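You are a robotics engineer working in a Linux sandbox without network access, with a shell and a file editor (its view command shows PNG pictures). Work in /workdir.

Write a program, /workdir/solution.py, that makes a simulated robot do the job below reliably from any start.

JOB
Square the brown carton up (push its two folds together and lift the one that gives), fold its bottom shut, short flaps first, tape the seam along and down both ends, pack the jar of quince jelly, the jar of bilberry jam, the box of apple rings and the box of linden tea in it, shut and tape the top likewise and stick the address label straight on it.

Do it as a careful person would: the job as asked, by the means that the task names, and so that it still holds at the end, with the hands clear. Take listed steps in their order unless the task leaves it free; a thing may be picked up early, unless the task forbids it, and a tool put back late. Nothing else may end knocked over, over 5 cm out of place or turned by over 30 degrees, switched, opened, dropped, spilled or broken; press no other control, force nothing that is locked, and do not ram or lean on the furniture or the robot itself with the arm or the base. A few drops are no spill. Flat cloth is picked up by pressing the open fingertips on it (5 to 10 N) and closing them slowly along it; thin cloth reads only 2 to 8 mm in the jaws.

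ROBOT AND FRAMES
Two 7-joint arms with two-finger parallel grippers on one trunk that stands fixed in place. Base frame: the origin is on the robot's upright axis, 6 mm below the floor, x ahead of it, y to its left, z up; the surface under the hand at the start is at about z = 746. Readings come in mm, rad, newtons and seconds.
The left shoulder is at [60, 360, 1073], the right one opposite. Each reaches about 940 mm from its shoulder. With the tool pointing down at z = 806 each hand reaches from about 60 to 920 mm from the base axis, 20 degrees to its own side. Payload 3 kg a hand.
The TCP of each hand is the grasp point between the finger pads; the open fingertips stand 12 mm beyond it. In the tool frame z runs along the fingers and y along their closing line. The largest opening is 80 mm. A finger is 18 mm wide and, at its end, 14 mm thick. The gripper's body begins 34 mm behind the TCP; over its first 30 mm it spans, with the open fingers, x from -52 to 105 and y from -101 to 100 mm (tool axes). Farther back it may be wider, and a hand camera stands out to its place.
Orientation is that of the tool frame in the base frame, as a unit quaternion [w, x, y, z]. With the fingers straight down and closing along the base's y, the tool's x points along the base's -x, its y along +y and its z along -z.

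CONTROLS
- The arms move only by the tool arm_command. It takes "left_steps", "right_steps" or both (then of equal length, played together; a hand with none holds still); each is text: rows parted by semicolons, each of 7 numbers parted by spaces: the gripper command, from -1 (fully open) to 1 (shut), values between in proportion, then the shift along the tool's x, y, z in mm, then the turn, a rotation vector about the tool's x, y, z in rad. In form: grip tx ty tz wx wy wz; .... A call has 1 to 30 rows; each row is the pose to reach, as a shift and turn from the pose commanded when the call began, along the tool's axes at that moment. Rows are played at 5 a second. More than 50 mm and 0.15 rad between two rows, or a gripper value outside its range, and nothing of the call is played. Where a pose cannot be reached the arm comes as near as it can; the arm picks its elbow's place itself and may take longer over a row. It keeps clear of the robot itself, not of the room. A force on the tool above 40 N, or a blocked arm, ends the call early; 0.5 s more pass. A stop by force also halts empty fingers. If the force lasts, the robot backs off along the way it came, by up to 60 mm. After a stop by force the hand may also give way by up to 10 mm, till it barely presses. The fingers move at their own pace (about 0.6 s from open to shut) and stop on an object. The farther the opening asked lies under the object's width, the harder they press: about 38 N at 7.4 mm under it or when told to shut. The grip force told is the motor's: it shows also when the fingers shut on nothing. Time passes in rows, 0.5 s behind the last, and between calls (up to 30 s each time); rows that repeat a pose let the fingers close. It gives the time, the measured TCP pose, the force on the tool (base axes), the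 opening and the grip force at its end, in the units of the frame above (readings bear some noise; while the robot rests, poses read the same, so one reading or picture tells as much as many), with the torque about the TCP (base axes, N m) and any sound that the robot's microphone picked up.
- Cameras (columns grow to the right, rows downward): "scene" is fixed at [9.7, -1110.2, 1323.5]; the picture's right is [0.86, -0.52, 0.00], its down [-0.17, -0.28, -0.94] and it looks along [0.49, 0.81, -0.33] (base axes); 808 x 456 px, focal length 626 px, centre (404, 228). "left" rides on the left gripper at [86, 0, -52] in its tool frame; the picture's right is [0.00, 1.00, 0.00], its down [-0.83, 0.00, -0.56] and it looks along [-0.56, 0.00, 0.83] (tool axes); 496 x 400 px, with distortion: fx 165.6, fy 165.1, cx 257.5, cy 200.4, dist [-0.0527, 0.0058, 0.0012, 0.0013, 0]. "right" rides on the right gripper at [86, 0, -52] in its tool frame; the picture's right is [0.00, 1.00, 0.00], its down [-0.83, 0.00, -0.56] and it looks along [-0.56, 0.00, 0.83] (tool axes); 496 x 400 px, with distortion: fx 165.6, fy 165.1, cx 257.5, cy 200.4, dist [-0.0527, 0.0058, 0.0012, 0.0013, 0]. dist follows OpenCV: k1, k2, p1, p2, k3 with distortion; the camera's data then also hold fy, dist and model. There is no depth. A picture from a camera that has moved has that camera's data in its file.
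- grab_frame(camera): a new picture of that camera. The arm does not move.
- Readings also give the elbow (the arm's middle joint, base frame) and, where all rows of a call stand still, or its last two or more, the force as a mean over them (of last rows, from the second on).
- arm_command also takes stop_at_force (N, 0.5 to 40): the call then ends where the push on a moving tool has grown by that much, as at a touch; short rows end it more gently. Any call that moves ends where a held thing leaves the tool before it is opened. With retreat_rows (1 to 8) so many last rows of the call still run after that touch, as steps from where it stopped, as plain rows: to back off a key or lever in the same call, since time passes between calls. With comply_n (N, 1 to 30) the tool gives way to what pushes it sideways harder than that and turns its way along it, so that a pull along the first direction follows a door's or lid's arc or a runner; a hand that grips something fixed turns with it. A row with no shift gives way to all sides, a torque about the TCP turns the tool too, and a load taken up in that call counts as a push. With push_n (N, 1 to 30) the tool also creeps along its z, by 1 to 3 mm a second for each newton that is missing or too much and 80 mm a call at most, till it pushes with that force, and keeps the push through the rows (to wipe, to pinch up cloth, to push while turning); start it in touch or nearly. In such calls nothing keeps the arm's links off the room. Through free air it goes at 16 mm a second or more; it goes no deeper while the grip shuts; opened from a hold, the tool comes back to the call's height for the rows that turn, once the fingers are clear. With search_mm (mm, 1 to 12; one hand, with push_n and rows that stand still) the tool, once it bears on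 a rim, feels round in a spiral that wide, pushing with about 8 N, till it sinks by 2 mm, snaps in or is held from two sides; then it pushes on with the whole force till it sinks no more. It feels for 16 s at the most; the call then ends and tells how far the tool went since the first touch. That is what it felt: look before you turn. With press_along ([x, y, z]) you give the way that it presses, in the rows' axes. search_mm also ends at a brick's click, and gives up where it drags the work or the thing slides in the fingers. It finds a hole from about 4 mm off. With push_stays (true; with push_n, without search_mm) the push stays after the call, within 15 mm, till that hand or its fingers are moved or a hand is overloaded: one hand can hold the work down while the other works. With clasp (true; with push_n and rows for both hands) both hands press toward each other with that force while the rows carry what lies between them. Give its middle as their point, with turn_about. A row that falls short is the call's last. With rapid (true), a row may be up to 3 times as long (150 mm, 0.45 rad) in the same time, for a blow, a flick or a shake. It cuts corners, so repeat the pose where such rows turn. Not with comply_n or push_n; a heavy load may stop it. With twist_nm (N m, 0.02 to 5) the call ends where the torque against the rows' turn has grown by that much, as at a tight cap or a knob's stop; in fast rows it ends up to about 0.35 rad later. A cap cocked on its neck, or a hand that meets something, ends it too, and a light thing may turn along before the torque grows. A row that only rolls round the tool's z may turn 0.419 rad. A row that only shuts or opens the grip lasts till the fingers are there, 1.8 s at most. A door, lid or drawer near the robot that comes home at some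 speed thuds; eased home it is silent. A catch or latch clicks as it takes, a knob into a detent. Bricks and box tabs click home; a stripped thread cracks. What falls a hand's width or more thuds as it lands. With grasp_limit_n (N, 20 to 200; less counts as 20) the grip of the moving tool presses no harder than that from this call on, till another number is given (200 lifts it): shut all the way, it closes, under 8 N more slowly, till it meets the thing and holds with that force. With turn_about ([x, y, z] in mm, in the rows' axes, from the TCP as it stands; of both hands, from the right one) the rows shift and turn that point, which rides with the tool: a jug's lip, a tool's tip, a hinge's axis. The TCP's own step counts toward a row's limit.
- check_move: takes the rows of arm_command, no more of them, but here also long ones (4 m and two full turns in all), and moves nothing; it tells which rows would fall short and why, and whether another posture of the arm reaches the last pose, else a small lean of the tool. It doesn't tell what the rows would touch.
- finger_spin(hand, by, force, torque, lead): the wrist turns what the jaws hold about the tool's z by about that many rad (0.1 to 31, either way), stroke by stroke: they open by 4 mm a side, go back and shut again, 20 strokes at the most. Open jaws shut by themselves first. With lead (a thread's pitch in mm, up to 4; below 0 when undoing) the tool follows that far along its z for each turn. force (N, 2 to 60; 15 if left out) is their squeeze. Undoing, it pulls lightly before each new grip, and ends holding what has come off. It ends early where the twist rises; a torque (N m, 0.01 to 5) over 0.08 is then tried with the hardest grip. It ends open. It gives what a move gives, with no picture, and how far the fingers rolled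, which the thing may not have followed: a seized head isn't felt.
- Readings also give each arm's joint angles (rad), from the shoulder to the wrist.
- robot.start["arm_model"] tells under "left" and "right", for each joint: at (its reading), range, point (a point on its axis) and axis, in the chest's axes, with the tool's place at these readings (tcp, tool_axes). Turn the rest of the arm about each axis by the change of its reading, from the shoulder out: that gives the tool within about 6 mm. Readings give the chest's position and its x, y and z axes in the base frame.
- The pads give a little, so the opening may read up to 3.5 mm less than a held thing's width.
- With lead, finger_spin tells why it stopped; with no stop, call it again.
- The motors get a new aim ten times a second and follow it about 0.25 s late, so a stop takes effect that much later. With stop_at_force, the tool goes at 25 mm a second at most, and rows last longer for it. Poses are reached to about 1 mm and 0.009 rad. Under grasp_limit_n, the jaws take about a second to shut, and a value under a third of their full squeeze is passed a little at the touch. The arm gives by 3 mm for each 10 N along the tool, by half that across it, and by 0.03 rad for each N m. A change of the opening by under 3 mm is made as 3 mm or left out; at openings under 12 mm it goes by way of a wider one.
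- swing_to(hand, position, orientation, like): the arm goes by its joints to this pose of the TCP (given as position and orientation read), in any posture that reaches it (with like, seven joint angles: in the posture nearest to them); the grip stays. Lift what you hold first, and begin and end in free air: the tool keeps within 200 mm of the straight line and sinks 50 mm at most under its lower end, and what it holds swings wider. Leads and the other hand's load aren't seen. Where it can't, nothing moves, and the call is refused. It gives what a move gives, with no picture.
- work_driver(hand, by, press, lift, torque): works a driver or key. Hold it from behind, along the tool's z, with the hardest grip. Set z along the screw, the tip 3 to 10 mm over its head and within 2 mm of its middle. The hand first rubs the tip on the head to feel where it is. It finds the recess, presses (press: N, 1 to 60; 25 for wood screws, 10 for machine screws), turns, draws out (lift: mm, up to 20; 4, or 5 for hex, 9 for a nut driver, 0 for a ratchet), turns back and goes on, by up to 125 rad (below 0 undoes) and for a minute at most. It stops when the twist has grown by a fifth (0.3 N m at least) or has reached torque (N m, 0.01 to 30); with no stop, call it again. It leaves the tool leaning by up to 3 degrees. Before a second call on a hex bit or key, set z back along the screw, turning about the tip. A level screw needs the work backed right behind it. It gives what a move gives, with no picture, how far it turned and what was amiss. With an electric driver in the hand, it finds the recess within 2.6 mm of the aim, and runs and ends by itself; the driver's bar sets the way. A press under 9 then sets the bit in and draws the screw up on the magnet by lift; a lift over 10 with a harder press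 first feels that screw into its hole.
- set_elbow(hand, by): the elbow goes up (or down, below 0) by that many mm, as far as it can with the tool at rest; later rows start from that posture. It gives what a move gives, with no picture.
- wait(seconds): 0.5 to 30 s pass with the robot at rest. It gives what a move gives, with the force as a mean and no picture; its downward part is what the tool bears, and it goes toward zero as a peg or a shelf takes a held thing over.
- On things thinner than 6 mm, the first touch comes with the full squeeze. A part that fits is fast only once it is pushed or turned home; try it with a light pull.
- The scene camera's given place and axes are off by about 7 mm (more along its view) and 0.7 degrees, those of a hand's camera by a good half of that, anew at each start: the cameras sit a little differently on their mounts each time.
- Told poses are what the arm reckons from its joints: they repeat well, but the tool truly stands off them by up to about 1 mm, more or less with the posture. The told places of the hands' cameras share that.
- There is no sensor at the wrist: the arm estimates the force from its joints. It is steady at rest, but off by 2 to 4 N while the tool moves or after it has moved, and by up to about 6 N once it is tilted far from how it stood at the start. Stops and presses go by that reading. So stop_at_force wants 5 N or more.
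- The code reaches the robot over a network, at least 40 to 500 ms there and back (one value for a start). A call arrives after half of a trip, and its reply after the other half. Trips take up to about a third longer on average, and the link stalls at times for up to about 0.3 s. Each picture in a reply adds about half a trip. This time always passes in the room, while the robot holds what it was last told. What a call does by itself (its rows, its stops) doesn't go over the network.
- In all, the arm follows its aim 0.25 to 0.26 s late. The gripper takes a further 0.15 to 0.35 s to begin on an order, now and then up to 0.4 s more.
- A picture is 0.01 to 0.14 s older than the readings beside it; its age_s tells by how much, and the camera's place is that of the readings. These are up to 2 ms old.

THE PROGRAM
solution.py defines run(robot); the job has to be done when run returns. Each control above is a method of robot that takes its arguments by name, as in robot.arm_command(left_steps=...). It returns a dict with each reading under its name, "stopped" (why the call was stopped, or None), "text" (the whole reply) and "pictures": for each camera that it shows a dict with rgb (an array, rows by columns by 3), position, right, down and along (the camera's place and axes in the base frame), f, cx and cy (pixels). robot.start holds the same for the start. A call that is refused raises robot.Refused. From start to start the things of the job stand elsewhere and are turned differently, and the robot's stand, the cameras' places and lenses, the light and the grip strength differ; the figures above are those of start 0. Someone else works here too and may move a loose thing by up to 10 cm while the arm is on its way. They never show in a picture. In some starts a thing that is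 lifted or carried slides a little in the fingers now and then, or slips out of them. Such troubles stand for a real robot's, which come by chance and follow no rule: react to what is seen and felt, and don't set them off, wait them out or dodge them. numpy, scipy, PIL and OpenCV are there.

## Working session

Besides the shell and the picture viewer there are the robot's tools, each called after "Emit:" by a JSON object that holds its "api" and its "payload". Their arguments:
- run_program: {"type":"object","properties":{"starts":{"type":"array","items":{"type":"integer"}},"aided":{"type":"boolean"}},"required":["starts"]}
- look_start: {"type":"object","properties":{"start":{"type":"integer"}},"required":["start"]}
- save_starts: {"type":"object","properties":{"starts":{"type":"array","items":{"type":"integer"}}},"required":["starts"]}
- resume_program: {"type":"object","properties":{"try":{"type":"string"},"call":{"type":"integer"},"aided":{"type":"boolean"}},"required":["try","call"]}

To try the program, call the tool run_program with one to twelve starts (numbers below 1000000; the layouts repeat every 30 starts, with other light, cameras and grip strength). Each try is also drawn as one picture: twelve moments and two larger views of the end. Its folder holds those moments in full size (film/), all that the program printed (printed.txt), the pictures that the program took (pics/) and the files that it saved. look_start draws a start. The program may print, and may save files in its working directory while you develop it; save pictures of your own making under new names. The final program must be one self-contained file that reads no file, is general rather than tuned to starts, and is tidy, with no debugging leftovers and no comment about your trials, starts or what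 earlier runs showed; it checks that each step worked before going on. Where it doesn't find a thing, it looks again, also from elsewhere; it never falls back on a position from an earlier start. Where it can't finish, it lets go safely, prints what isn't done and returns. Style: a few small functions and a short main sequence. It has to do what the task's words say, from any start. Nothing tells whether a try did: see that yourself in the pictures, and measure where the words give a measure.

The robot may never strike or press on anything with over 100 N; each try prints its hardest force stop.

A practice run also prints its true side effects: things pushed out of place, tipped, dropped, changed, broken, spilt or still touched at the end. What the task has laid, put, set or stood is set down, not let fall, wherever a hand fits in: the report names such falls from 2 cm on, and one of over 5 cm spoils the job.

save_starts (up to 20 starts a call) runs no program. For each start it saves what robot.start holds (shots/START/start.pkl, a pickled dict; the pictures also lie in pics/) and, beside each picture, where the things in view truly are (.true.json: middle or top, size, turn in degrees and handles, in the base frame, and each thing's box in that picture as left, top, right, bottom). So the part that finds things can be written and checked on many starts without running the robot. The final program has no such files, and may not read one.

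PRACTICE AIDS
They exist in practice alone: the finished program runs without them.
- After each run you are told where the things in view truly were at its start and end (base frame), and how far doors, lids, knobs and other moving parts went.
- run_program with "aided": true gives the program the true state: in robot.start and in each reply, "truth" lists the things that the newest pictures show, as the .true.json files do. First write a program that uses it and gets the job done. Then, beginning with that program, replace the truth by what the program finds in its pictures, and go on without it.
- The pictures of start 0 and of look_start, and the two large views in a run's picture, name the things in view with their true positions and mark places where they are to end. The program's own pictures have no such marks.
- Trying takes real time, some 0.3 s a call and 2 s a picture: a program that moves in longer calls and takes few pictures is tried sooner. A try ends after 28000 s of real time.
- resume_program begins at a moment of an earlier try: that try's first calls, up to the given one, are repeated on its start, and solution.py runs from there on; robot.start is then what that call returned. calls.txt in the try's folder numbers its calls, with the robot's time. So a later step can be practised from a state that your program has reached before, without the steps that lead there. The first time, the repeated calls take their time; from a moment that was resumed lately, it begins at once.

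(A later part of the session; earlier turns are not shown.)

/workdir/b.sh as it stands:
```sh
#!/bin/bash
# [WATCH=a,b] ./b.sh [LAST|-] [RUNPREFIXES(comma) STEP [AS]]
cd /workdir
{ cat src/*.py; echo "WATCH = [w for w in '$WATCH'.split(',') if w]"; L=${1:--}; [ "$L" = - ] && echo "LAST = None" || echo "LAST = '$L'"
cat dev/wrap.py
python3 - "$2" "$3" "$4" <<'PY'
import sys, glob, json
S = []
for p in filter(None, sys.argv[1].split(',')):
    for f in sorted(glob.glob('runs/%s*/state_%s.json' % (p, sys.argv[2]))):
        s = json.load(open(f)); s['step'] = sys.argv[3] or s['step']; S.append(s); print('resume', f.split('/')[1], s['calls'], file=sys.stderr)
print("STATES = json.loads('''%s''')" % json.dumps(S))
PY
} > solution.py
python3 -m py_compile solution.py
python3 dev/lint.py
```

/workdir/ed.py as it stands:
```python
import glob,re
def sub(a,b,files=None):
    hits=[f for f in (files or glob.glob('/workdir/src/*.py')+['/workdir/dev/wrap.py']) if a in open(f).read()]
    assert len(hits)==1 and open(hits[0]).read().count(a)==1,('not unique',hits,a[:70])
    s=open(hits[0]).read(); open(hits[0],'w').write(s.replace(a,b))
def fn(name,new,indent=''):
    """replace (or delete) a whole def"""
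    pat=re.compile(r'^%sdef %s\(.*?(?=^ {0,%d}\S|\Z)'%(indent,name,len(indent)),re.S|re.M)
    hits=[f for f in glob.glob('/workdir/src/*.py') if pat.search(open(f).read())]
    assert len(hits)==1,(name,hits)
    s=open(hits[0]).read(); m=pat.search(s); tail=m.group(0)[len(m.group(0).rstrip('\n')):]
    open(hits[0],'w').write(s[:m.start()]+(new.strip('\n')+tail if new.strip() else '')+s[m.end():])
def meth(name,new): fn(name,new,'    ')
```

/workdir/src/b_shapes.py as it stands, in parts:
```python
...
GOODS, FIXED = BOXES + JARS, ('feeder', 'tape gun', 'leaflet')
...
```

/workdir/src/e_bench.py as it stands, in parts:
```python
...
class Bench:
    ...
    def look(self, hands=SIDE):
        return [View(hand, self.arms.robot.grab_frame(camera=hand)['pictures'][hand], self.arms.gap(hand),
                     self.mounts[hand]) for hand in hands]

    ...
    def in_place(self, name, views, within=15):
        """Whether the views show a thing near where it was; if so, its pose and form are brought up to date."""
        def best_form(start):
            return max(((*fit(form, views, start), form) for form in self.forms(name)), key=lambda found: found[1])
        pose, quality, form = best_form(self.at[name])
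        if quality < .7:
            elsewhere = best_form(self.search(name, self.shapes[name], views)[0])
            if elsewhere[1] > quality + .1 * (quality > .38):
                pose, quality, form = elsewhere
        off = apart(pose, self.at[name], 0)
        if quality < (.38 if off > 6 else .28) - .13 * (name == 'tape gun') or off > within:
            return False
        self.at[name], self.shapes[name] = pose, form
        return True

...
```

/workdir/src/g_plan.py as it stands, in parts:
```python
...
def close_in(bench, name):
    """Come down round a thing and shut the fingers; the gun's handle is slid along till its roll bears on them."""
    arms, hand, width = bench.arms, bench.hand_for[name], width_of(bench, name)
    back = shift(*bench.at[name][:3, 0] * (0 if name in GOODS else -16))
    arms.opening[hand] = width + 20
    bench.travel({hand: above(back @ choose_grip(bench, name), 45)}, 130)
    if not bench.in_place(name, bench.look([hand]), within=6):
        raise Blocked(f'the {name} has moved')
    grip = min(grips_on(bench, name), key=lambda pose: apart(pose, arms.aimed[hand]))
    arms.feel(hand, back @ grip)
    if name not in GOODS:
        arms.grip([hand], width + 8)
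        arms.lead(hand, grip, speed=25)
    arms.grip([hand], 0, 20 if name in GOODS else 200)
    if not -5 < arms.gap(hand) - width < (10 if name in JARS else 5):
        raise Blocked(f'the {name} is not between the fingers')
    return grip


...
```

```bash
cd /workdir && python3 - <<'E'
from ed import *
sub("    if not bench.in_place(name, bench.look([hand]), within=6):","    if name in GOODS and not bench.in_place(name, bench.look([hand]), within=6):")
sub("        if quality < (.38 if off > 6 else .28) - .13 * (name == 'tape gun') or off > within:","        if quality < (.38 if off > 6 else .28) - .05 * (name == 'tape gun') or off > within:")
E
grep -h 'in_place tape gun' -B1 runs/08[26]*/log.txt | grep -A1 'approach>travel' | grep -oE '(True|False) \(\.[0-9]+' | sort | uniq -c | awk '{printf "%s%s:%s ", $2,$3,$1}'; grep -E 'RETRY|CHECK' runs/090*/log.txt; ./b.sh
```

```text
True(.37:2 True(.38:1 True(.40:2 True(.41:3 True(.42:1 True(.43:7 True(.44:5 True(.45:6 True(.46:2 True(.47:2 True(.49:2 True(.51:4 True(.52:4 True(.53:9 True(.54:1 True(.57:3 True(.59:1 True(.63:1 CHECK fallen tape gun (0.24,0.59) True (309,125,65) (488.7,-290.6,12.8) true ['(489,-290,776,13,176)']
CHECK fallen tape gun (0.25,0.45) True (309,125,65) (437.7,-242.0,7.2) true ['(439,-240,776,9,174)']
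RETRY trial: the tape gun could not be gripped
CHECK fallen tape gun (0.67,0.35) False (306,125,51) (459.4,-331.0,-19.3) true ['(460,-331,778,-20,0)']
RETRY trial: the tape gun could not be gripped
CHECK fallen tape gun (0.66,0.34) False (306,125,51) (459.4,-330.8,-19.3) true ['(460,-331,778,-20,0)']
CHECK gun 0.428125 [ -0.1  -0.   28.9 142.3 -51.5  30.5] 25.9
CHECK tape 1.0 1.0 1.0
```

Emit:
{"api": "run_program", "payload": {"starts": [57,59,86,74,77,87,88,89,90,91,92,93], "aided": true}}

```text
start 57: the program ran to its end; ended at 1291 s after 626 calls; force stops 0; side effects: none; picture: runs/091_start57/film.png
truly, at the start (base frame, mm): jar of quince jelly middle [572.0, 381.0, 776.0], turned 12.0 degrees; brown carton inside top [616.0, 38.0, 834.0], turned -91.0 degrees; jar of bilberry jam middle [439.0, -158.0, 776.0], turned 94.0 degrees; box of apple rings middle [740.0, -323.0, 765.0], turned -144.0 degrees; box of linden tea middle [469.0, 52.0, 763.0], turned 103.0 degrees; address label middle [769.0, 268.0, 820.0], turned -133.0 degrees; brown carton back bottom flap middle [563.0, -131.0, 757.0], turned to 0.0 degrees (shut 90.0, open 0.0); brown carton right bottom flap middle [566.0, -166.0, 750.0], turned to -0.0 degrees (shut 90.0, open 0.0); brown carton back wall middle [657.0, -133.0, 757.0], turned to 178.0 degrees (shut 90.0, open 0.0); brown carton right wall middle [656.0, -168.0, 750.0], turned to 2.0 degrees (shut 90.0, open 0.0); brown carton right top flap middle [746.0, -170.0, 750.0], turned to -0.0 degrees (shut 90.0, open 0.0); brown carton back top flap middle [751.0, -135.0, 757.0], turned to 0.0 degrees (shut 90.0, open 0.0); brown carton left bottom flap middle [572.0, 74.0, 754.0], turned to 0.0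 degrees (shut 90.0, open 0.0); brown carton front bottom flap middle [567.0, 39.0, 747.0], turned to 0.0 degrees (shut 90.0, open 0.0); brown carton left wall middle [662.0, 72.0, 754.0], turned to 2.0 degrees (shut 90.0, open 0.0); label feeder middle [788.0, 251.0, 783.0], turned -133.0 degrees
truly, at the end (base frame, mm): brown carton middle [559.0, 89.0, 797.0], turned 0.0 degrees; address label middle [524.0, 232.0, 746.0], turned -133.0 degrees; brown carton front top flap middle [559.0, 45.0, 848.0], turned to 90.0 degrees (shut 90.0, open 0.0); brown carton back top flap middle [566.0, -42.0, 848.0], turned to 89.9 degrees (shut 90.0, open 0.0); brown carton back wall middle [566.0, -85.0, 798.0], turned to 92.3 degrees (shut 90.0, open 0.0); brown carton left top flap middle [484.0, 3.0, 844.0], turned to 89.7 degrees (shut 90.0, open 0.0); brown carton left wall middle [441.0, 1.0, 798.0], turned to 87.7 degrees (shut 90.0, open 0.0); brown carton back bottom flap middle [566.0, -42.0, 747.0], turned to 90.0 degrees (shut 90.0, open 0.0); blue tape gun middle [657.0, -511.0, 774.0], turned 11.0 degrees; label feeder middle [788.0, 251.0, 783.0], turned -133.0 degrees
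truly, parts that move: brown carton back bottom flap turns from 90 (shut) to 0 (open) degrees: 0 at the start, -1.5 to 90.3 on the way, 90 at the end; brown carton right bottom flap turns from 90 (shut) to 0 (open) degrees: -0 at the start, -0 to 93.2 on the way, 89.7 at the end; brown carton back wall turns from 90 (shut) to 0 (open) degrees: 178 at the start, 85.1 to 178 on the way, 92.3 at the end; brown carton right wall turns from 90 (shut) to 0 (open) degrees: 2 at the start, 2 to 94.9 on the way, 87.7 at the end; brown carton right top flap turns from 90 (shut) to 0 (open) degrees: -0 at the start, -0 to 92.3 on the way, 89.7 at the end; brown carton back top flap turns from 90 (shut) to 0 (open) degrees: 0 at the start, 0 to 90.3 on the way, 89.9 at the end; brown carton left bottom flap turns from 90 (shut) to 0 (open) degrees: 0 at the start, 0 to 90 on the way, 89.7 at the end; brown carton front bottom flap turns from 90 (shut) to 0 (open) degrees: 0 at the start, -2.3 to 90.3 on the way, 90 at the end
FAILED press_label

start 59: the program ran to its end; ended at 1246 s after 660 calls; force stops 1, the hardest at 50 N; side effects: none; picture: runs/091_start59/film.png
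truly, at the start (base frame, mm): jar of quince jelly middle [781.0, 180.0, 772.0], turned -47.0 degrees; brown carton inside top [504.0, 88.0, 829.0], turned -100.0 degrees; jar of bilberry jam middle [763.0, -151.0, 772.0], turned 106.0 degrees; box of apple rings middle [460.0, -288.0, 761.0], turned -100.0 degrees; box of linden tea middle [525.0, 306.0, 759.0], turned 132.0 degrees; address label middle [806.0, 325.0, 816.0], turned -112.0 degrees; brown carton left bottom flap middle [465.0, 131.0, 750.0], turned to 0.0 degrees (shut 90.0, open 0.0); brown carton left wall middle [554.0, 115.0, 750.0], turned to 2.0 degrees (shut 90.0, open 0.0); brown carton front bottom flap middle [455.0, 97.0, 743.0], turned to 0.0 degrees (shut 90.0, open 0.0); brown carton back top flap middle [609.0, -104.0, 752.0], turned to 0.0 degrees (shut 90.0, open 0.0); brown carton right top flap middle [599.0, -138.0, 746.0], turned to -0.0 degrees (shut 90.0, open 0.0); brown carton back wall middle [517.0, -87.0, 752.0], turned to 178.0 degrees (shut 90.0, open 0.0); brown carton right wall middle [511.0, -122.0, 746.0], turned to 2.0 degrees (shut 90.0, open 0.0); brown carton left top flap middle [642.0, 99.0, 750.0], turned to 0.0 degrees (shut 90.0, open 0.0); brown carton back bottom flap middle [425.0, -70.0, 752.0], turned to 0.0 degrees (shut 90.0, open 0.0); brown carton right bottom flap middle [422.0, -105.0, 746.0], turned to -0.0 degrees (shut 90.0, open 0.0)
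truly, at the end (base frame, mm): brown carton middle [525.0, 174.0, 793.0], turned 5.0 degrees; address label middle [806.0, 325.0, 816.0], turned -112.0 degrees; brown carton front top flap middle [528.0, 141.0, 871.0], turned to 52.1 degrees (shut 90.0, open 0.0); brown carton left top flap middle [457.0, 83.0, 841.0], turned to 88.9 degrees (shut 90.0, open 0.0); brown carton back top flap middle [544.0, 36.0, 871.0], turned to 52.2 degrees (shut 90.0, open 0.0); brown carton right top flap middle [614.0, 94.0, 841.0], turned to 88.9 degrees (shut 90.0, open 0.0); brown carton left wall middle [414.0, 77.0, 793.0], turned to 87.7 degrees (shut 90.0, open 0.0); brown carton back wall middle [547.0, 2.0, 794.0], turned to 92.3 degrees (shut 90.0, open 0.0); blue tape gun middle [696.0, -503.0, 768.0], turned 26.0 degrees
truly, parts that move: brown carton left bottom flap turns from 90 (shut) to 0 (open) degrees: 0 at the start, 0 to 90 on the way, 89.7 at the end; brown carton left wall turns from 90 (shut) to 0 (open) degrees: 2 at the start, 2 to 95 on the way, 87.7 at the end; brown carton front bottom flap turns from 90 (shut) to 0 (open) degrees: 0 at the start, -2.2 to 90.3 on the way, 89.9 at the end; brown carton back top flap turns from 90 (shut) to 0 (open) degrees: 0 at the start, 0 to 90.3 on the way, 52.2 at the end; brown carton right top flap turns from 90 (shut) to 0 (open) degrees: -0 at the start, -0 to 92.6 on the way, 88.9 at the end; brown carton back wall turns from 90 (shut) to 0 (open) degrees: 178 at the start, 85 to 178 on the way, 92.3 at the end; brown carton right wall turns from 90 (shut) to 0 (open) degrees: 2 at the start, 2 to 95 on the way, 87.7 at the end; brown carton left top flap turns from 90 (shut) to 0 (open) degrees: 0 at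 the start, 0 to 90.6 on the way, 88.9 at the end
FAILED tape_top

start 86: the program ran to its end; ended at 1425 s after 632 calls; force stops 0; side effects: none; picture: runs/091_start86/film.png
truly, at the start (base frame, mm): brown carton middle [434.0, 13.0, 751.0], turned -88.0 degrees; jar of quince jelly middle [273.0, 203.0, 780.0], turned -103.0 degrees; brown carton inside top [390.0, 11.0, 837.0], turned -88.0 degrees; jar of bilberry jam middle [502.0, -353.0, 780.0], turned -4.0 degrees; box of apple rings middle [337.0, -351.0, 769.0], turned -92.0 degrees; box of linden tea middle [331.0, 304.0, 767.0], turned 148.0 degrees; address label middle [561.0, 247.0, 824.0], turned -88.0 degrees; brown carton back top flap middle [534.0, -154.0, 760.0], turned to 0.0 degrees (shut 90.0, open 0.0); brown carton right top flap middle [531.0, -189.0, 754.0], turned to -0.0 degrees (shut 90.0, open 0.0); brown carton back wall middle [440.0, -157.0, 760.0], turned to 178.0 degrees (shut 90.0, open 0.0); brown carton right wall middle [441.0, -192.0, 754.0], turned to 2.0 degrees (shut 90.0, open 0.0); label feeder middle [587.0, 248.0, 786.0], turned -88.0 degrees; brown carton back bottom flap middle [346.0, -160.0, 760.0], turned to 0.0 degrees (shut 90.0, open 0.0); brown carton right bottom flap middle [352.0, -195.0, 754.0], turned to -0.0 degrees (shut 90.0, open 0.0); brown carton front top flap middle [528.0, 16.0, 751.0], turned to 0.0 degrees (shut 90.0, open 0.0); brown carton left top flap middle [523.0, 51.0, 757.0], turned to 0.0 degrees (shut 90.0, open 0.0)
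truly, at the end (base frame, mm): brown carton middle [438.0, 27.0, 801.0], turned 0.0 degrees; address label middle [444.0, -16.0, 854.0], turned -89.0 degrees; brown carton back top flap middle [445.0, -103.0, 852.0], turned to 89.4 degrees (shut 90.0, open 0.0); brown carton back wall middle [446.0, -146.0, 801.0], turned to 92.3 degrees (shut 90.0, open 0.0); label feeder middle [587.0, 248.0, 786.0], turned -88.0 degrees; brown carton right top flap middle [520.0, -61.0, 848.0], turned to 89.7 degrees (shut 90.0, open 0.0); brown carton left top flap middle [363.0, -59.0, 848.0], turned to 89.7 degrees (shut 90.0, open 0.0); brown carton front top flap middle [438.0, -16.0, 852.0], turned to 89.5 degrees (shut 90.0, open 0.0); blue tape gun middle [493.0, -482.0, 778.0], turned 7.0 degrees; brown carton right wall middle [564.0, -59.0, 801.0], turned to 87.7 degrees (shut 90.0, open 0.0); brown carton left wall middle [320.0, -61.0, 801.0], turned to 87.7 degrees (shut 90.0, open 0.0)
truly, parts that move: brown carton back top flap turns from 90 (shut) to 0 (open) degrees: 0 at the start, -1.6 to 90.3 on the way, 89.4 at the end; brown carton right top flap turns from 90 (shut) to 0 (open) degrees: -0 at the start, -0 to 93 on the way, 89.7 at the end; brown carton back wall turns from 90 (shut) to 0 (open) degrees: 178 at the start, 85.1 to 178 on the way, 92.3 at the end; brown carton right wall turns from 90 (shut) to 0 (open) degrees: 2 at the start, 2 to 94.9 on the way, 87.7 at the end; brown carton back bottom flap turns from 90 (shut) to 0 (open) degrees: 0 at the start, -1.5 to 90.3 on the way, 90 at the end; brown carton right bottom flap turns from 90 (shut) to 0 (open) degrees: -0 at the start, -0 to 92 on the way, 89.7 at the end; brown carton front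 top flap turns from 90 (shut) to 0 (open) degrees: 0 at the start, -1.3 to 90.3 on the way, 89.5 at the end; brown carton left top flap turns from 90 (shut) to 0 (open) degrees: 0 at the start, 0 to 91.4 on the way, 89.7 at the end

start 74: the program ran to its end; ended at 1364 s after 615 calls; force stops 1, the hardest at 46 N; side effects: none; picture: runs/091_start74/film.png
truly, at the start (base frame, mm): brown carton middle [433.0, 77.0, 733.0], turned -91.0 degrees; jar of quince jelly middle [694.0, 51.0, 762.0], turned -164.0 degrees; brown carton inside top [389.0, 78.0, 819.0], turned -91.0 degrees; jar of bilberry jam middle [546.0, -272.0, 762.0], turned 86.0 degrees; box of apple rings middle [349.0, -289.0, 751.0], turned 153.0 degrees; box of linden tea middle [582.0, 356.0, 749.0], turned 70.0 degrees; address label middle [747.0, 255.0, 806.0], turned -60.0 degrees; brown carton right top flap middle [519.0, -130.0, 736.0], turned to -0.0 degrees (shut 90.0, open 0.0); brown carton back top flap middle [523.0, -95.0, 742.0], turned to 0.0 degrees (shut 90.0, open 0.0); brown carton right wall middle [429.0, -128.0, 736.0], turned to 2.0 degrees (shut 90.0, open 0.0); brown carton back wall middle [430.0, -93.0, 742.0], turned to 178.0 degrees (shut 90.0, open 0.0); brown carton left wall middle [434.0, 112.0, 740.0], turned to 2.0 degrees (shut 90.0, open 0.0); brown carton left top flap middle [524.0, 110.0, 740.0], turned to 0.0 degrees (shut 90.0, open 0.0); brown carton left bottom flap middle [344.0, 114.0, 740.0], turned to 0.0 degrees (shut 90.0, open 0.0); blue tape gun middle [508.0, -455.0, 760.0], turned -15.0 degrees; brown carton front top flap middle [527.0, 75.0, 733.0], turned to 0.0 degrees (shut 90.0, open 0.0)
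truly, at the end (base frame, mm): brown carton middle [507.0, 91.0, 783.0], turned 0.0 degrees; address label middle [511.0, 47.0, 837.0], turned -92.0 degrees; brown carton front top flap middle [507.0, 48.0, 835.0], turned to 89.3 degrees (shut 90.0, open 0.0); brown carton back top flap middle [514.0, -39.0, 835.0], turned to 89.3 degrees (shut 90.0, open 0.0); brown carton back wall middle [514.0, -83.0, 785.0], turned to 92.3 degrees (shut 90.0, open 0.0); blue tape gun middle [517.0, -456.0, 760.0], turned -14.0 degrees; brown carton left top flap middle [432.0, 6.0, 831.0], turned to 89.7 degrees (shut 90.0, open 0.0); brown carton right top flap middle [589.0, 2.0, 831.0], turned to 89.7 degrees (shut 90.0, open 0.0); brown carton left wall middle [389.0, 4.0, 784.0], turned to 87.7 degrees (shut 90.0, open 0.0); brown carton back bottom flap middle [514.0, -40.0, 733.0], turned to 89.6 degrees (shut 90.0, open 0.0); label feeder middle [769.0, 268.0, 768.0], turned -60.0 degrees; brown carton right wall middle [632.0, 4.0, 784.0], turned to 87.7 degrees (shut 90.0, open 0.0)
truly, parts that move: brown carton right top flap turns from 90 (shut) to 0 (open) degrees: -0 at the start, -0 to 93.1 on the way, 89.7 at the end; brown carton back top flap turns from 90 (shut) to 0 (open) degrees: 0 at the start, -0.1 to 90.3 on the way, 89.3 at the end; brown carton right wall turns from 90 (shut) to 0 (open) degrees: 2 at the start, 2 to 95.1 on the way, 87.7 at the end; brown carton back wall turns from 90 (shut) to 0 (open) degrees: 178 at the start, 84.9 to 178 on the way, 92.3 at the end; brown carton left wall turns from 90 (shut) to 0 (open) degrees: 2 at the start, 2 to 95.1 on the way, 87.7 at the end; brown carton left top flap turns from 90 (shut) to 0 (open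) degrees: 0 at the start, -0.6 to 91.1 on the way, 89.7 at the end; brown carton left bottom flap turns from 90 (shut) to 0 (open) degrees: 0 at the start, 0 to 90 on the way, 89.7 at the end; brown carton front top flap turns from 90 (shut) to 0 (open) degrees: 0 at the start, 0 to 90.3 on the way, 89.3 at the end

start 77: the program ran to its end; ended at 1387 s after 599 calls; force stops 0; side effects: none; picture: runs/091_start77/film.png
truly, at the start (base frame, mm): jar of quince jelly middle [442.0, 380.0, 768.0], turned 6.0 degrees; brown carton inside top [428.0, 164.0, 826.0], turned -90.0 degrees; jar of bilberry jam middle [525.0, -184.0, 768.0], turned 118.0 degrees; box of apple rings middle [432.0, -187.0, 757.0], turned -88.0 degrees; box of linden tea middle [397.0, 471.0, 755.0], turned -126.0 degrees; address label middle [628.0, 380.0, 812.0], turned -58.0 degrees; brown carton back top flap middle [567.0, -5.0, 749.0], turned to 0.0 degrees (shut 90.0, open 0.0); brown carton back wall middle [473.0, -6.0, 749.0], turned to 178.0 degrees (shut 90.0, open 0.0); leaflet middle [896.0, -10.0, 870.0], turned -89.0 degrees; brown carton front top flap middle [566.0, 164.0, 739.0], turned to 0.0 degrees (shut 90.0, open 0.0); brown carton left bottom flap middle [382.0, 199.0, 746.0], turned to 0.0 degrees (shut 90.0, open 0.0); brown carton back bottom flap middle [379.0, -7.0, 749.0], turned to 0.0 degrees (shut 90.0, open 0.0); brown carton right bottom flap middle [384.0, -42.0, 742.0], turned to -0.0 degrees (shut 90.0, open 0.0); brown carton left top flap middle [562.0, 200.0, 746.0], turned to 0.0 degrees (shut 90.0, open 0.0); brown carton left wall middle [472.0, 199.0, 746.0], turned to 2.0 degrees (shut 90.0, open 0.0); brown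 carton front bottom flap middle [378.0, 163.0, 739.0], turned to 0.0 degrees (shut 90.0, open 0.0)
truly, at the end (base frame, mm): brown carton middle [480.0, 98.0, 790.0], turned -1.0 degrees; address label middle [485.0, 56.0, 842.0], turned -91.0 degrees; brown carton front top flap middle [480.0, 55.0, 840.0], turned to 90.0 degrees (shut 90.0, open 0.0); blue tape gun middle [599.0, -356.0, 766.0], turned 20.0 degrees; brown carton back top flap middle [485.0, -33.0, 840.0], turned to 89.9 degrees (shut 90.0, open 0.0); brown carton back wall middle [484.0, -76.0, 790.0], turned to 92.3 degrees (shut 90.0, open 0.0); label feeder middle [650.0, 394.0, 775.0], turned -58.0 degrees; brown carton left top flap middle [404.0, 14.0, 837.0], turned to 89.7 degrees (shut 90.0, open 0.0); brown carton right top flap middle [561.0, 8.0, 837.0], turned to 89.7 degrees (shut 90.0, open 0.0); brown carton left wall middle [361.0, 13.0, 790.0], turned to 87.7 degrees (shut 90.0, open 0.0); brown carton right wall middle [604.0, 9.0, 790.0], turned to 87.7 degrees (shut 90.0, open 0.0); brown carton back bottom flap middle [485.0, -33.0, 739.0], turned to 90.0 degrees (shut 90.0, open 0.0)
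truly, parts that move: brown carton back top flap turns from 90 (shut) to 0 (open) degrees: 0 at the start, -0.2 to 90.3 on the way, 89.9 at the end; brown carton back wall turns from 90 (shut) to 0 (open) degrees: 178 at the start, 85.6 to 178 on the way, 92.3 at the end; brown carton front top flap turns from 90 (shut) to 0 (open) degrees: 0 at the start, -0.7 to 90.3 on the way, 90 at the end; brown carton left bottom flap turns from 90 (shut) to 0 (open) degrees: 0 at the start, 0 to 90 on the way, 89.7 at the end; brown carton back bottom flap turns from 90 (shut) to 0 (open) degrees: 0 at the start, -1.5 to 90.3 on the way, 90 at the end; brown carton right bottom flap turns from 90 (shut) to 0 (open) degrees: -0 at the start, -0 to 93.2 on the way, 89.7 at the end; brown carton left top flap turns from 90 (shut) to 0 (open) degrees: 0 at the start, 0 to 91.6 on the way, 89.7 at the end; brown carton left wall turns from 90 (shut) to 0 (open) degrees: 2 at the start, 2 to 94.4 on the way, 87.7 at the end

start 87: the program ran to its end; ended at 1367 s after 646 calls; force stops 0; side effects: parcel label is still touched; picture: runs/091_start87/film.png
truly, at the start (base frame, mm): jar of quince jelly middle [572.0, 381.0, 773.0], turned 12.0 degrees; brown carton inside top [616.0, 38.0, 830.0], turned -91.0 degrees; jar of bilberry jam middle [439.0, -158.0, 773.0], turned 94.0 degrees; box of apple rings middle [740.0, -323.0, 762.0], turned -144.0 degrees; box of linden tea middle [469.0, 52.0, 760.0], turned 103.0 degrees; address label middle [769.0, 269.0, 817.0], turned -133.0 degrees; brown carton back bottom flap middle [563.0, -130.0, 753.0], turned to 0.0 degrees (shut 90.0, open 0.0); brown carton right bottom flap middle [566.0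, -166.0, 746.0], turned to -0.0 degrees (shut 90.0, open 0.0); brown carton back wall middle [657.0, -133.0, 753.0], turned to 178.0 degrees (shut 90.0, open 0.0); brown carton right wall middle [656.0, -168.0, 746.0], turned to 2.0 degrees (shut 90.0, open 0.0); brown carton front bottom flap middle [567.0, 39.0, 743.0], turned to 0.0 degrees (shut 90.0, open 0.0); brown carton right top flap middle [746.0, -170.0, 746.0], turned to -0.0 degrees (shut 90.0, open 0.0); brown carton back top flap middle [751.0, -135.0, 753.0], turned to 0.0 degrees (shut 90.0, open 0.0); brown carton left bottom flap middle [572.0, 74.0, 750.0], turned to 0.0 degrees (shut 90.0, open 0.0); brown carton left wall middle [662.0, 72.0, 750.0], turned to 2.0 degrees (shut 90.0, open 0.0); label feeder middle [788.0, 251.0, 779.0], turned -133.0 degrees
truly, at the end (base frame, mm): brown carton middle [550.0, 59.0, 794.0], turned 0.0 degrees; address label middle [461.0, 329.0, 1002.0], turned -179.0 degrees; brown carton back top flap middle [557.0, -72.0, 845.0], turned to 90.0 degrees (shut 90.0, open 0.0); brown carton back wall middle [557.0, -115.0, 794.0], turned to 92.3 degrees (shut 90.0, open 0.0); brown carton left top flap middle [475.0, -27.0, 841.0], turned to 89.7 degrees (shut 90.0, open 0.0); brown carton front top flap middle [550.0, 15.0, 845.0], turned to 90.0 degrees (shut 90.0, open 0.0); brown carton left wall middle [432.0, -29.0, 794.0], turned to 87.7 degrees (shut 90.0, open 0.0); brown carton back bottom flap middle [557.0, -72.0, 743.0], turned to 90.0 degrees (shut 90.0, open 0.0); blue tape gun middle [654.0, -511.0, 771.0], turned 10.0 degrees; brown carton right wall middle [675.0, -28.0, 794.0], turned to 87.7 degrees (shut 90.0, open 0.0); label feeder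 middle [788.0, 251.0, 779.0], turned -133.0 degrees
truly, parts that move: brown carton back bottom flap turns from 90 (shut) to 0 (open) degrees: 0 at the start, -1.5 to 90.3 on the way, 90 at the end; brown carton right bottom flap turns from 90 (shut) to 0 (open) degrees: -0 at the start, -0 to 90.9 on the way, 89.7 at the end; brown carton back wall turns from 90 (shut) to 0 (open) degrees: 178 at the start, 85.6 to 178 on the way, 92.3 at the end; brown carton right wall turns from 90 (shut) to 0 (open) degrees: 2 at the start, 2 to 94.4 on the way, 87.7 at the end; brown carton front bottom flap turns from 90 (shut) to 0 (open) degrees: 0 at the start, -2 to 90.3 on the way, 90 at the end; brown carton right top flap turns from 90 (shut) to 0 (open) degrees: -0 at the start, -0 to 91.7 on the way, 89.7 at the end; brown carton back top flap turns from 90 (shut) to 0 (open) degrees: 0 at the start, 0 to 90.3 on the way, 90 at the end; brown carton left bottom flap turns from 90 (shut) to 0 (open) degrees: 0 at the start, 0 to 90 on the way, 89.7 at the end
FAILED press_label

start 88: the program ran to its end; ended at 1315 s after 651 calls; force stops 2, the hardest at 51 N; side effects: none; picture: runs/091_start88/film.png
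truly, at the start (base frame, mm): jar of quince jelly middle [324.0, 390.0, 767.0], turned -41.0 degrees; brown carton inside top [481.0, 112.0, 825.0], turned -120.0 degrees; jar of bilberry jam middle [474.0, -291.0, 767.0], turned -93.0 degrees; box of apple rings middle [351.0, -273.0, 756.0], turned -68.0 degrees; box of linden tea middle [340.0, 213.0, 754.0], turned -103.0 degrees; address label middle [580.0, 324.0, 812.0], turned -101.0 degrees; leaflet middle [785.0, -63.0, 869.0], turned -105.0 degrees; label feeder middle [605.0, 319.0, 774.0], turned -101.0 degrees; brown carton back top flap middle [515.0, -104.0, 748.0], turned to 0.0 degrees (shut 90.0, open 0.0); brown carton front top flap middle [601.0, 42.0, 738.0], turned to 0.0 degrees (shut 90.0, open 0.0); brown carton left top flap middle [615.0, 74.0, 745.0], turned to 0.0 degrees (shut 90.0, open 0.0); brown carton left bottom flap middle [460.0, 165.0, 745.0], turned to 0.0 degrees (shut 90.0, open 0.0); brown carton back wall middle [434.0, -57.0, 748.0], turned to 178.0 degrees (shut 90.0, open 0.0); brown carton left wall middle [538.0, 120.0, 745.0], turned to 2.0 degrees (shut 90.0, open 0.0); brown carton front bottom flap middle [439.0, 137.0, 738.0], turned to 0.0 degrees (shut 90.0, open 0.0)
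truly, at the end (base frame, mm): brown carton middle [439.0, 88.0, 789.0], turned -1.0 degrees; address label middle [444.0, 44.0, 841.0], turned -90.0 degrees; label feeder middle [605.0, 319.0, 774.0], turned -101.0 degrees; brown carton front top flap middle [439.0, 44.0, 839.0], turned to 90.0 degrees (shut 90.0, open 0.0); brown carton back top flap middle [444.0, -43.0, 840.0], turned to 89.9 degrees (shut 90.0, open 0.0); brown carton back wall middle [444.0, -86.0, 789.0], turned to 92.3 degrees (shut 90.0, open 0.0); blue tape gun middle [483.0, -462.0, 765.0], turned -22.0 degrees; brown carton right top flap middle [520.0, -2.0, 836.0], turned to 89.7 degrees (shut 90.0, open 0.0); brown carton left top flap middle [363.0, 3.0, 836.0], turned to 89.7 degrees (shut 90.0, open 0.0); brown carton left wall middle [320.0, 2.0, 789.0], turned to 87.7 degrees (shut 90.0, open 0.0)
truly, parts that move: brown carton back top flap turns from 90 (shut) to 0 (open) degrees: 0 at the start, -0.4 to 90.3 on the way, 89.9 at the end; brown carton front top flap turns from 90 (shut) to 0 (open) degrees: 0 at the start, -0.4 to 90.3 on the way, 90 at the end; brown carton left top flap turns from 90 (shut) to 0 (open) degrees: 0 at the start, -1.6 to 92.2 on the way, 89.7 at the end; brown carton left bottom flap turns from 90 (shut) to 0 (open) degrees: 0 at the start, 0 to 90 on the way, 89.7 at the end; brown carton back wall turns from 90 (shut) to 0 (open) degrees: 178 at the start, 85.1 to 178 on the way, 92.3 at the end; brown carton left wall turns from 90 (shut) to 0 (open) degrees: 2 at the start, 2 to 94.9 on the way, 87.7 at the end; brown carton front bottom flap turns from 90 (shut) to 0 (open) degrees: 0 at the start, -2.2 to 90.3 on the way, 90 at the end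; brown carton back bottom flap turns from 90 (shut) to 0 (open) degrees: 0 at the start, -1.5 to 90.3 on the way, 90 at the end

start 89: the program ran to its end; ended at 1222 s after 624 calls; force stops 0; side effects: parcel label on the floor; picture: runs/091_start89/film.png
truly, at the start (base frame, mm): jar of quince jelly middle [781.0, 180.0, 768.0], turned -47.0 degrees; brown carton inside top [504.0, 88.0, 826.0], turned -100.0 degrees; jar of bilberry jam middle [763.0, -151.0, 768.0], turned 106.0 degrees; box of apple rings middle [460.0, -288.0, 757.0], turned -100.0 degrees; box of linden tea middle [525.0, 306.0, 755.0], turned 132.0 degrees; address label middle [806.0, 325.0, 812.0], turned -112.0 degrees; brown carton right top flap middle [599.0, -138.0, 742.0], turned to -0.0 degrees (shut 90.0, open 0.0); brown carton back top flap middle [609.0, -104.0, 749.0], turned to 0.0 degrees (shut 90.0, open 0.0); blue tape gun middle [675.0, -396.0, 766.0], turned 4.0 degrees; brown carton right wall middle [511.0, -122.0, 742.0], turned to 2.0 degrees (shut 90.0, open 0.0); brown carton back wall middle [517.0, -87.0, 749.0], turned to 178.0 degrees (shut 90.0, open 0.0); brown carton left bottom flap middle [465.0, 131.0, 746.0], turned to 0.0 degrees (shut 90.0, open 0.0); brown carton left wall middle [554.0, 115.0, 746.0], turned to 2.0 degrees (shut 90.0, open 0.0); brown carton front bottom flap middle [455.0, 97.0, 739.0], turned to 0.0 degrees (shut 90.0, open 0.0); leaflet middle [948.0, -39.0, 870.0], turned -97.0 degrees; brown carton right bottom flap middle [422.0, -105.0, 742.0], turned to -0.0 degrees (shut 90.0, open 0.0)
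truly, at the end (base frame, mm): brown carton middle [540.0, 89.0, 790.0], turned 0.0 degrees; brown carton front top flap middle [540.0, 46.0, 840.0], turned to 90.0 degrees (shut 90.0, open 0.0); brown carton back top flap middle [546.0, -42.0, 840.0], turned to 89.9 degrees (shut 90.0, open 0.0); brown carton back wall middle [546.0, -85.0, 790.0], turned to 92.3 degrees (shut 90.0, open 0.0); brown carton left top flap middle [464.0, 4.0, 837.0], turned to 89.7 degrees (shut 90.0, open 0.0); blue tape gun middle [686.0, -395.0, 766.0], turned 3.0 degrees; brown carton left wall middle [421.0, 2.0, 790.0], turned to 87.7 degrees (shut 90.0, open 0.0); brown carton back bottom flap middle [546.0, -42.0, 739.0], turned to 90.0 degrees (shut 90.0, open 0.0); brown carton right wall middle [665.0, 2.0, 790.0], turned to 87.7 degrees (shut 90.0, open 0.0)
truly, parts that move: brown carton right top flap turns from 90 (shut) to 0 (open) degrees: -0 at the start, -0 to 92.4 on the way, 89.7 at the end; brown carton back top flap turns from 90 (shut) to 0 (open) degrees: 0 at the start, 0 to 90.3 on the way, 89.9 at the end; brown carton right wall turns from 90 (shut) to 0 (open) degrees: 2 at the start, 2 to 94.5 on the way, 87.7 at the end; brown carton back wall turns from 90 (shut) to 0 (open) degrees: 178 at the start, 85.5 to 178 on the way, 92.3 at the end; brown carton left bottom flap turns from 90 (shut) to 0 (open) degrees: 0 at the start, 0 to 90 on the way, 89.7 at the end; brown carton left wall turns from 90 (shut) to 0 (open) degrees: 2 at the start, 2 to 94.5 on the way, 87.7 at the end; brown carton front bottom flap turns from 90 (shut) to 0 (open) degrees: 0 at the start, -2.2 to 90.3 on the way, 90 at the end; brown carton right bottom flap turns from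 90 (shut) to 0 (open) degrees: -0 at the start, -0 to 93.4 on the way, 89.7 at the end
FAILED press_label

start 90: the program ran to its end; ended at 1242 s after 614 calls; force stops 0; side effects: none; picture: runs/091_start90/film.png
truly, at the start (base frame, mm): jar of quince jelly middle [469.0, 329.0, 762.0], turned -66.0 degrees; brown carton inside top [677.0, 18.0, 820.0], turned -94.0 degrees; jar of bilberry jam middle [697.0, -301.0, 762.0], turned 77.0 degrees; box of apple rings middle [486.0, -173.0, 751.0], turned 155.0 degrees; box of linden tea middle [460.0, -49.0, 749.0], turned 3.0 degrees; address label middle [699.0, 223.0, 806.0], turned -88.0 degrees; brown carton back bottom flap middle [617.0, -149.0, 743.0], turned to 0.0 degrees (shut 90.0, open 0.0); brown carton right bottom flap middle [619.0, -184.0, 736.0], turned to -0.0 degrees (shut 90.0, open 0.0); brown carton back wall middle [711.0, -155.0, 743.0], turned to 178.0 degrees (shut 90.0, open 0.0); brown carton right wall middle [708.0, -190.0, 736.0], turned to 2.0 degrees (shut 90.0, open 0.0); label feeder middle [725.0, 223.0, 769.0], turned -88.0 degrees; brown carton back top flap middle [804.0, -161.0, 743.0], turned to 0.0 degrees (shut 90.0, open 0.0); brown carton right top flap middle [798.0, -196.0, 736.0], turned to -0.0 degrees (shut 90.0, open 0.0); brown carton front bottom flap middle [628.0, 21.0, 733.0], turned to 0.0 degrees (shut 90.0, open 0.0); brown carton left bottom flap middle [634.0, 56.0, 740.0], turned to 0.0 degrees (shut 90.0, open 0.0); brown carton left wall middle [724.0, 50.0, 740.0], turned to 2.0 degrees (shut 90.0, open 0.0)
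truly, at the end (base frame, mm): brown carton middle [540.0, 9.0, 784.0], turned -1.0 degrees; address label middle [539.0, -34.0, 836.0], turned -90.0 degrees; brown carton back top flap middle [546.0, -121.0, 835.0], turned to 89.7 degrees (shut 90.0, open 0.0); brown carton back wall middle [545.0, -164.0, 784.0], turned to 92.3 degrees (shut 90.0, open 0.0); brown carton left top flap middle [464.0, -75.0, 831.0], turned to 89.7 degrees (shut 90.0, open 0.0); brown carton right top flap middle [621.0, -80.0, 831.0], turned to 89.7 degrees (shut 90.0, open 0.0); brown carton front top flap middle [540.0, -34.0, 834.0], turned to 89.9 degrees (shut 90.0, open 0.0); brown carton left wall middle [421.0, -77.0, 784.0], turned to 87.7 degrees (shut 90.0, open 0.0); brown carton back bottom flap middle [546.0, -121.0, 733.0], turned to 90.0 degrees (shut 90.0, open 0.0); label feeder middle [725.0, 223.0, 769.0], turned -88.0 degrees; blue tape gun middle [673.0, -514.0, 760.0], turned 14.0 degrees
truly, parts that move: brown carton back bottom flap turns from 90 (shut) to 0 (open) degrees: 0 at the start, -1.5 to 90.3 on the way, 90 at the end; brown carton right bottom flap turns from 90 (shut) to 0 (open) degrees: -0 at the start, -0 to 94.1 on the way, 89.7 at the end; brown carton back wall turns from 90 (shut) to 0 (open) degrees: 178 at the start, 85.7 to 178 on the way, 92.3 at the end; brown carton right wall turns from 90 (shut) to 0 (open) degrees: 2 at the start, 2 to 94.3 on the way, 87.7 at the end; brown carton back top flap turns from 90 (shut) to 0 (open) degrees: 0 at the start, -0.2 to 90.3 on the way, 89.7 at the end; brown carton right top flap turns from 90 (shut) to 0 (open) degrees: -0 at the start, -0.1 to 93.2 on the way, 89.7 at the end; brown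 carton front bottom flap turns from 90 (shut) to 0 (open) degrees: 0 at the start, -2.4 to 90.3 on the way, 90 at the end; brown carton left bottom flap turns from 90 (shut) to 0 (open) degrees: 0 at the start, 0 to 90.1 on the way, 89.7 at the end

start 91: the program ran to its end; ended at 1410 s after 698 calls; force stops 0; side effects: none; picture: runs/091_start91/film.png
truly, at the start (base frame, mm): brown carton middle [519.0, -6.0, 739.0], turned -94.0 degrees; jar of quince jelly middle [420.0, 257.0, 768.0], turned 8.0 degrees; brown carton inside top [475.0, -2.0, 825.0], turned -94.0 degrees; jar of bilberry jam middle [479.0, -364.0, 768.0], turned -35.0 degrees; box of apple rings middle [337.0, -310.0, 757.0], turned -105.0 degrees; box of linden tea middle [548.0, 176.0, 755.0], turned -24.0 degrees; address label middle [606.0, 296.0, 812.0], turned -85.0 degrees; brown carton right top flap middle [594.0, -217.0, 742.0], turned to -0.0 degrees (shut 90.0, open 0.0); brown carton back top flap middle [600.0, -182.0, 748.0], turned to 0.0 degrees (shut 90.0, open 0.0); brown carton right wall middle [504.0, -210.0, 742.0], turned to 2.0 degrees (shut 90.0, open 0.0); brown carton back wall middle [507.0, -175.0, 748.0], turned to 178.0 degrees (shut 90.0, open 0.0); leaflet middle [794.0, -281.0, 869.0], turned -99.0 degrees; brown carton right bottom flap middle [414.0, -204.0, 742.0], turned to -0.0 degrees (shut 90.0, open 0.0); brown carton back bottom flap middle [413.0, -168.0, 748.0], turned to 0.0 degrees (shut 90.0, open 0.0); label feeder middle [632.0, 298.0, 774.0], turned -85.0 degrees; blue tape gun middle [487.0, -540.0, 766.0], turned -4.0 degrees
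truly, at the end (base frame, mm): brown carton middle [470.0, 59.0, 789.0], turned 0.0 degrees; address label middle [475.0, 14.0, 842.0], turned -89.0 degrees; brown carton back top flap middle [477.0, -71.0, 840.0], turned to 90.0 degrees (shut 90.0, open 0.0); brown carton back wall middle [477.0, -115.0, 789.0], turned to 92.3 degrees (shut 90.0, open 0.0); label feeder middle [631.0, 297.0, 774.0], turned -85.0 degrees; brown carton front top flap middle [470.0, 16.0, 840.0], turned to 90.0 degrees (shut 90.0, open 0.0); brown carton right top flap middle [552.0, -29.0, 836.0], turned to 89.7 degrees (shut 90.0, open 0.0); brown carton left top flap middle [395.0, -27.0, 836.0], turned to 89.7 degrees (shut 90.0, open 0.0); blue tape gun middle [488.0, -540.0, 766.0], turned -3.0 degrees; brown carton back bottom flap middle [477.0, -71.0, 739.0], turned to 90.0 degrees (shut 90.0, open 0.0); brown carton left wall middle [352.0, -29.0, 789.0], turned to 87.7 degrees (shut 90.0, open 0.0); leaflet middle [794.0, -281.0, 869.0], turned -99.0 degrees
truly, parts that move: brown carton right top flap turns from 90 (shut) to 0 (open) degrees: -0 at the start, -0 to 92.6 on the way, 89.7 at the end; brown carton back top flap turns from 90 (shut) to 0 (open) degrees: 0 at the start, -0.1 to 90.3 on the way, 90 at the end; brown carton right wall turns from 90 (shut) to 0 (open) degrees: 2 at the start, 2 to 94.9 on the way, 87.7 at the end; brown carton back wall turns from 90 (shut) to 0 (open) degrees: 178 at the start, 85.1 to 178 on the way, 92.3 at the end; brown carton right bottom flap turns from 90 (shut) to 0 (open) degrees: -0 at the start, -0 to 91.6 on the way, 89.7 at the end; brown carton back bottom flap turns from 90 (shut) to 0 (open) degrees: 0 at the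 start, -1.5 to 90.3 on the way, 90 at the end; brown carton left top flap turns from 90 (shut) to 0 (open) degrees: 0 at the start, 0 to 91.2 on the way, 89.7 at the end; brown carton left wall turns from 90 (shut) to 0 (open) degrees: 2 at the start, 2 to 94.9 on the way, 87.7 at the end

start 92: the program ran to its end; ended at 1463 s after 660 calls; force stops 0; side effects: none; picture: runs/091_start92/film.png
truly, at the start (base frame, mm): brown carton middle [469.0, -71.0, 746.0], turned 2.0 degrees; jar of quince jelly middle [386.0, 203.0, 776.0], turned -160.0 degrees; brown carton inside top [470.0, -115.0, 833.0], turned 2.0 degrees; jar of bilberry jam middle [660.0, -278.0, 776.0], turned -91.0 degrees; box of apple rings middle [373.0, -291.0, 765.0], turned -16.0 degrees; box of linden tea middle [572.0, 311.0, 763.0], turned -48.0 degrees; address label middle [675.0, 151.0, 820.0], turned -67.0 degrees; label feeder middle [698.0, 161.0, 782.0], turned -67.0 degrees; brown carton back top flap middle [636.0, 28.0, 756.0], turned to 0.0 degrees (shut 90.0, open 0.0); brown carton front top flap middle [466.0, 23.0, 746.0], turned to 0.0 degrees (shut 90.0, open 0.0); brown carton left top flap middle [431.0, 18.0, 753.0], turned to 0.0 degrees (shut 90.0, open 0.0); blue tape gun middle [618.0, -495.0, 774.0], turned -3.0 degrees; brown carton back wall middle [639.0, -65.0, 756.0], turned to 178.0 degrees (shut 90.0, open 0.0); brown carton back bottom flap middle [642.0, -159.0, 756.0], turned to 0.0 degrees (shut 90.0, open 0.0); brown carton right bottom flap middle [677.0, -154.0, 749.0], turned to -0.0 degrees (shut 90.0, open 0.0); brown carton front bottom flap middle [472.0, -165.0, 746.0], turned to 0.0 degrees (shut 90.0,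 open 0.0)
truly, at the end (base frame, mm): brown carton middle [478.0, 86.0, 797.0], turned 0.0 degrees; address label middle [477.0, 42.0, 850.0], turned -91.0 degrees; brown carton back top flap middle [484.0, -44.0, 848.0], turned to 89.9 degrees (shut 90.0, open 0.0); brown carton front top flap middle [478.0, 43.0, 848.0], turned to 90.0 degrees (shut 90.0, open 0.0); brown carton back wall middle [484.0, -88.0, 797.0], turned to 92.3 degrees (shut 90.0, open 0.0); brown carton left top flap middle [402.0, 1.0, 844.0], turned to 89.7 degrees (shut 90.0, open 0.0); brown carton right top flap middle [560.0, -3.0, 844.0], turned to 89.7 degrees (shut 90.0, open 0.0); label feeder middle [698.0, 161.0, 782.0], turned -67.0 degrees; blue tape gun middle [630.0, -496.0, 774.0], turned -3.0 degrees; brown carton back bottom flap middle [484.0, -44.0, 746.0], turned to 90.0 degrees (shut 90.0, open 0.0); brown carton left wall middle [359.0, -1.0, 797.0], turned to 87.7 degrees (shut 90.0, open 0.0); brown carton right wall middle [603.0, -1.0, 797.0], turned to 87.7 degrees (shut 90.0, open 0.0)
truly, parts that move: brown carton back top flap turns from 90 (shut) to 0 (open) degrees: 0 at the start, -0.5 to 90.3 on the way, 89.9 at the end; brown carton front top flap turns from 90 (shut) to 0 (open) degrees: 0 at the start, -0.5 to 90.3 on the way, 90 at the end; brown carton left top flap turns from 90 (shut) to 0 (open) degrees: 0 at the start, 0 to 92.1 on the way, 89.7 at the end; brown carton back wall turns from 90 (shut) to 0 (open) degrees: 178 at the start, 85.1 to 178 on the way, 92.3 at the end; brown carton back bottom flap turns from 90 (shut) to 0 (open) degrees: 0 at the start, -1.5 to 90.3 on the way, 90 at the end; brown carton right bottom flap turns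 from 90 (shut) to 0 (open) degrees: -0 at the start, -0.1 to 92.4 on the way, 89.7 at the end; brown carton front bottom flap turns from 90 (shut) to 0 (open) degrees: 0 at the start, -1.9 to 90.3 on the way, 90 at the end; brown carton left bottom flap turns from 90 (shut) to 0 (open) degrees: 0 at the start, 0 to 90 on the way, 89.7 at the end

start 93: the program ran to its end; ended at 1217 s after 609 calls; force stops 0; side effects: none; picture: runs/091_start93/film.png
truly, at the start (base frame, mm): brown carton middle [459.0, 113.0, 739.0], turned -50.0 degrees; jar of quince jelly middle [467.0, 343.0, 768.0], turned -24.0 degrees; brown carton inside top [424.0, 85.0, 826.0], turned -50.0 degrees; jar of bilberry jam middle [405.0, -140.0, 768.0], turned 23.0 degrees; box of apple rings middle [357.0, -263.0, 757.0], turned -89.0 degrees; box of linden tea middle [497.0, 453.0, 755.0], turned 68.0 degrees; address label middle [650.0, 348.0, 813.0], turned -81.0 degrees; brown carton back bottom flap middle [496.0, -77.0, 749.0], turned to 0.0 degrees (shut 90.0, open 0.0); brown carton front bottom flap middle [387.0, 53.0, 739.0], turned to 0.0 degrees (shut 90.0, open 0.0); brown carton left bottom flap middle [367.0, 82.0, 746.0], turned to 0.0 degrees (shut 90.0, open 0.0); brown carton right bottom flap middle [521.0, -102.0, 742.0], turned to -0.0 degrees (shut 90.0, open 0.0); brown carton back wall middle [568.0, -17.0, 749.0], turned to 178.0 degrees (shut 90.0, open 0.0); brown carton left wall middle [436.0, 140.0, 746.0], turned to 2.0 degrees (shut 90.0, open 0.0); brown carton left top flap middle [505.0, 198.0, 746.0], turned to 0.0 degrees (shut 90.0, open 0.0); label feeder middle [675.0, 352.0, 775.0], turned -81.0 degrees; brown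 carton front top flap middle [531.0, 174.0, 739.0], turned to 0.0 degrees (shut 90.0, open 0.0)
truly, at the end (base frame, mm): brown carton middle [510.0, 98.0, 790.0], turned 0.0 degrees; address label middle [514.0, 54.0, 843.0], turned -90.0 degrees; blue tape gun middle [427.0, -410.0, 766.0], turned -9.0 degrees; brown carton front top flap middle [510.0, 55.0, 841.0], turned to 90.0 degrees (shut 90.0, open 0.0); brown carton back top flap middle [517.0, -32.0, 841.0], turned to 89.9 degrees (shut 90.0, open 0.0); brown carton back wall middle [517.0, -75.0, 790.0], turned to 92.3 degrees (shut 90.0, open 0.0); brown carton left top flap middle [435.0, 13.0, 837.0], turned to 89.7 degrees (shut 90.0, open 0.0); label feeder middle [675.0, 352.0, 775.0], turned -81.0 degrees; brown carton right top flap middle [593.0, 10.0, 837.0], turned to 89.7 degrees (shut 90.0, open 0.0); brown carton left wall middle [392.0, 11.0, 790.0], turned to 87.7 degrees (shut 90.0, open 0.0); brown carton back bottom flap middle [517.0, -32.0, 739.0], turned to 90.0 degrees (shut 90.0, open 0.0)
truly, parts that move: brown carton back bottom flap turns from 90 (shut) to 0 (open) degrees: 0 at the start, -1.5 to 90.3 on the way, 90 at the end; brown carton front bottom flap turns from 90 (shut) to 0 (open) degrees: 0 at the start, -1.9 to 90.3 on the way, 90 at the end; brown carton left bottom flap turns from 90 (shut) to 0 (open) degrees: 0 at the start, 0 to 90 on the way, 89.7 at the end; brown carton right bottom flap turns from 90 (shut) to 0 (open) degrees: -0 at the start, -0.1 to 91.5 on the way, 89.7 at the end; brown carton back wall turns from 90 (shut) to 0 (open) degrees: 178 at the start, 85.1 to 178 on the way, 92.3 at the end; brown carton left wall turns from 90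 (shut) to 0 (open) degrees: 2 at the start, 2 to 94.9 on the way, 87.7 at the end; brown carton left top flap turns from 90 (shut) to 0 (open) degrees: 0 at the start, -0.1 to 92.1 on the way, 89.7 at the end; brown carton front top flap turns from 90 (shut) to 0 (open) degrees: 0 at the start, 0 to 90.3 on the way, 90 at the end
```

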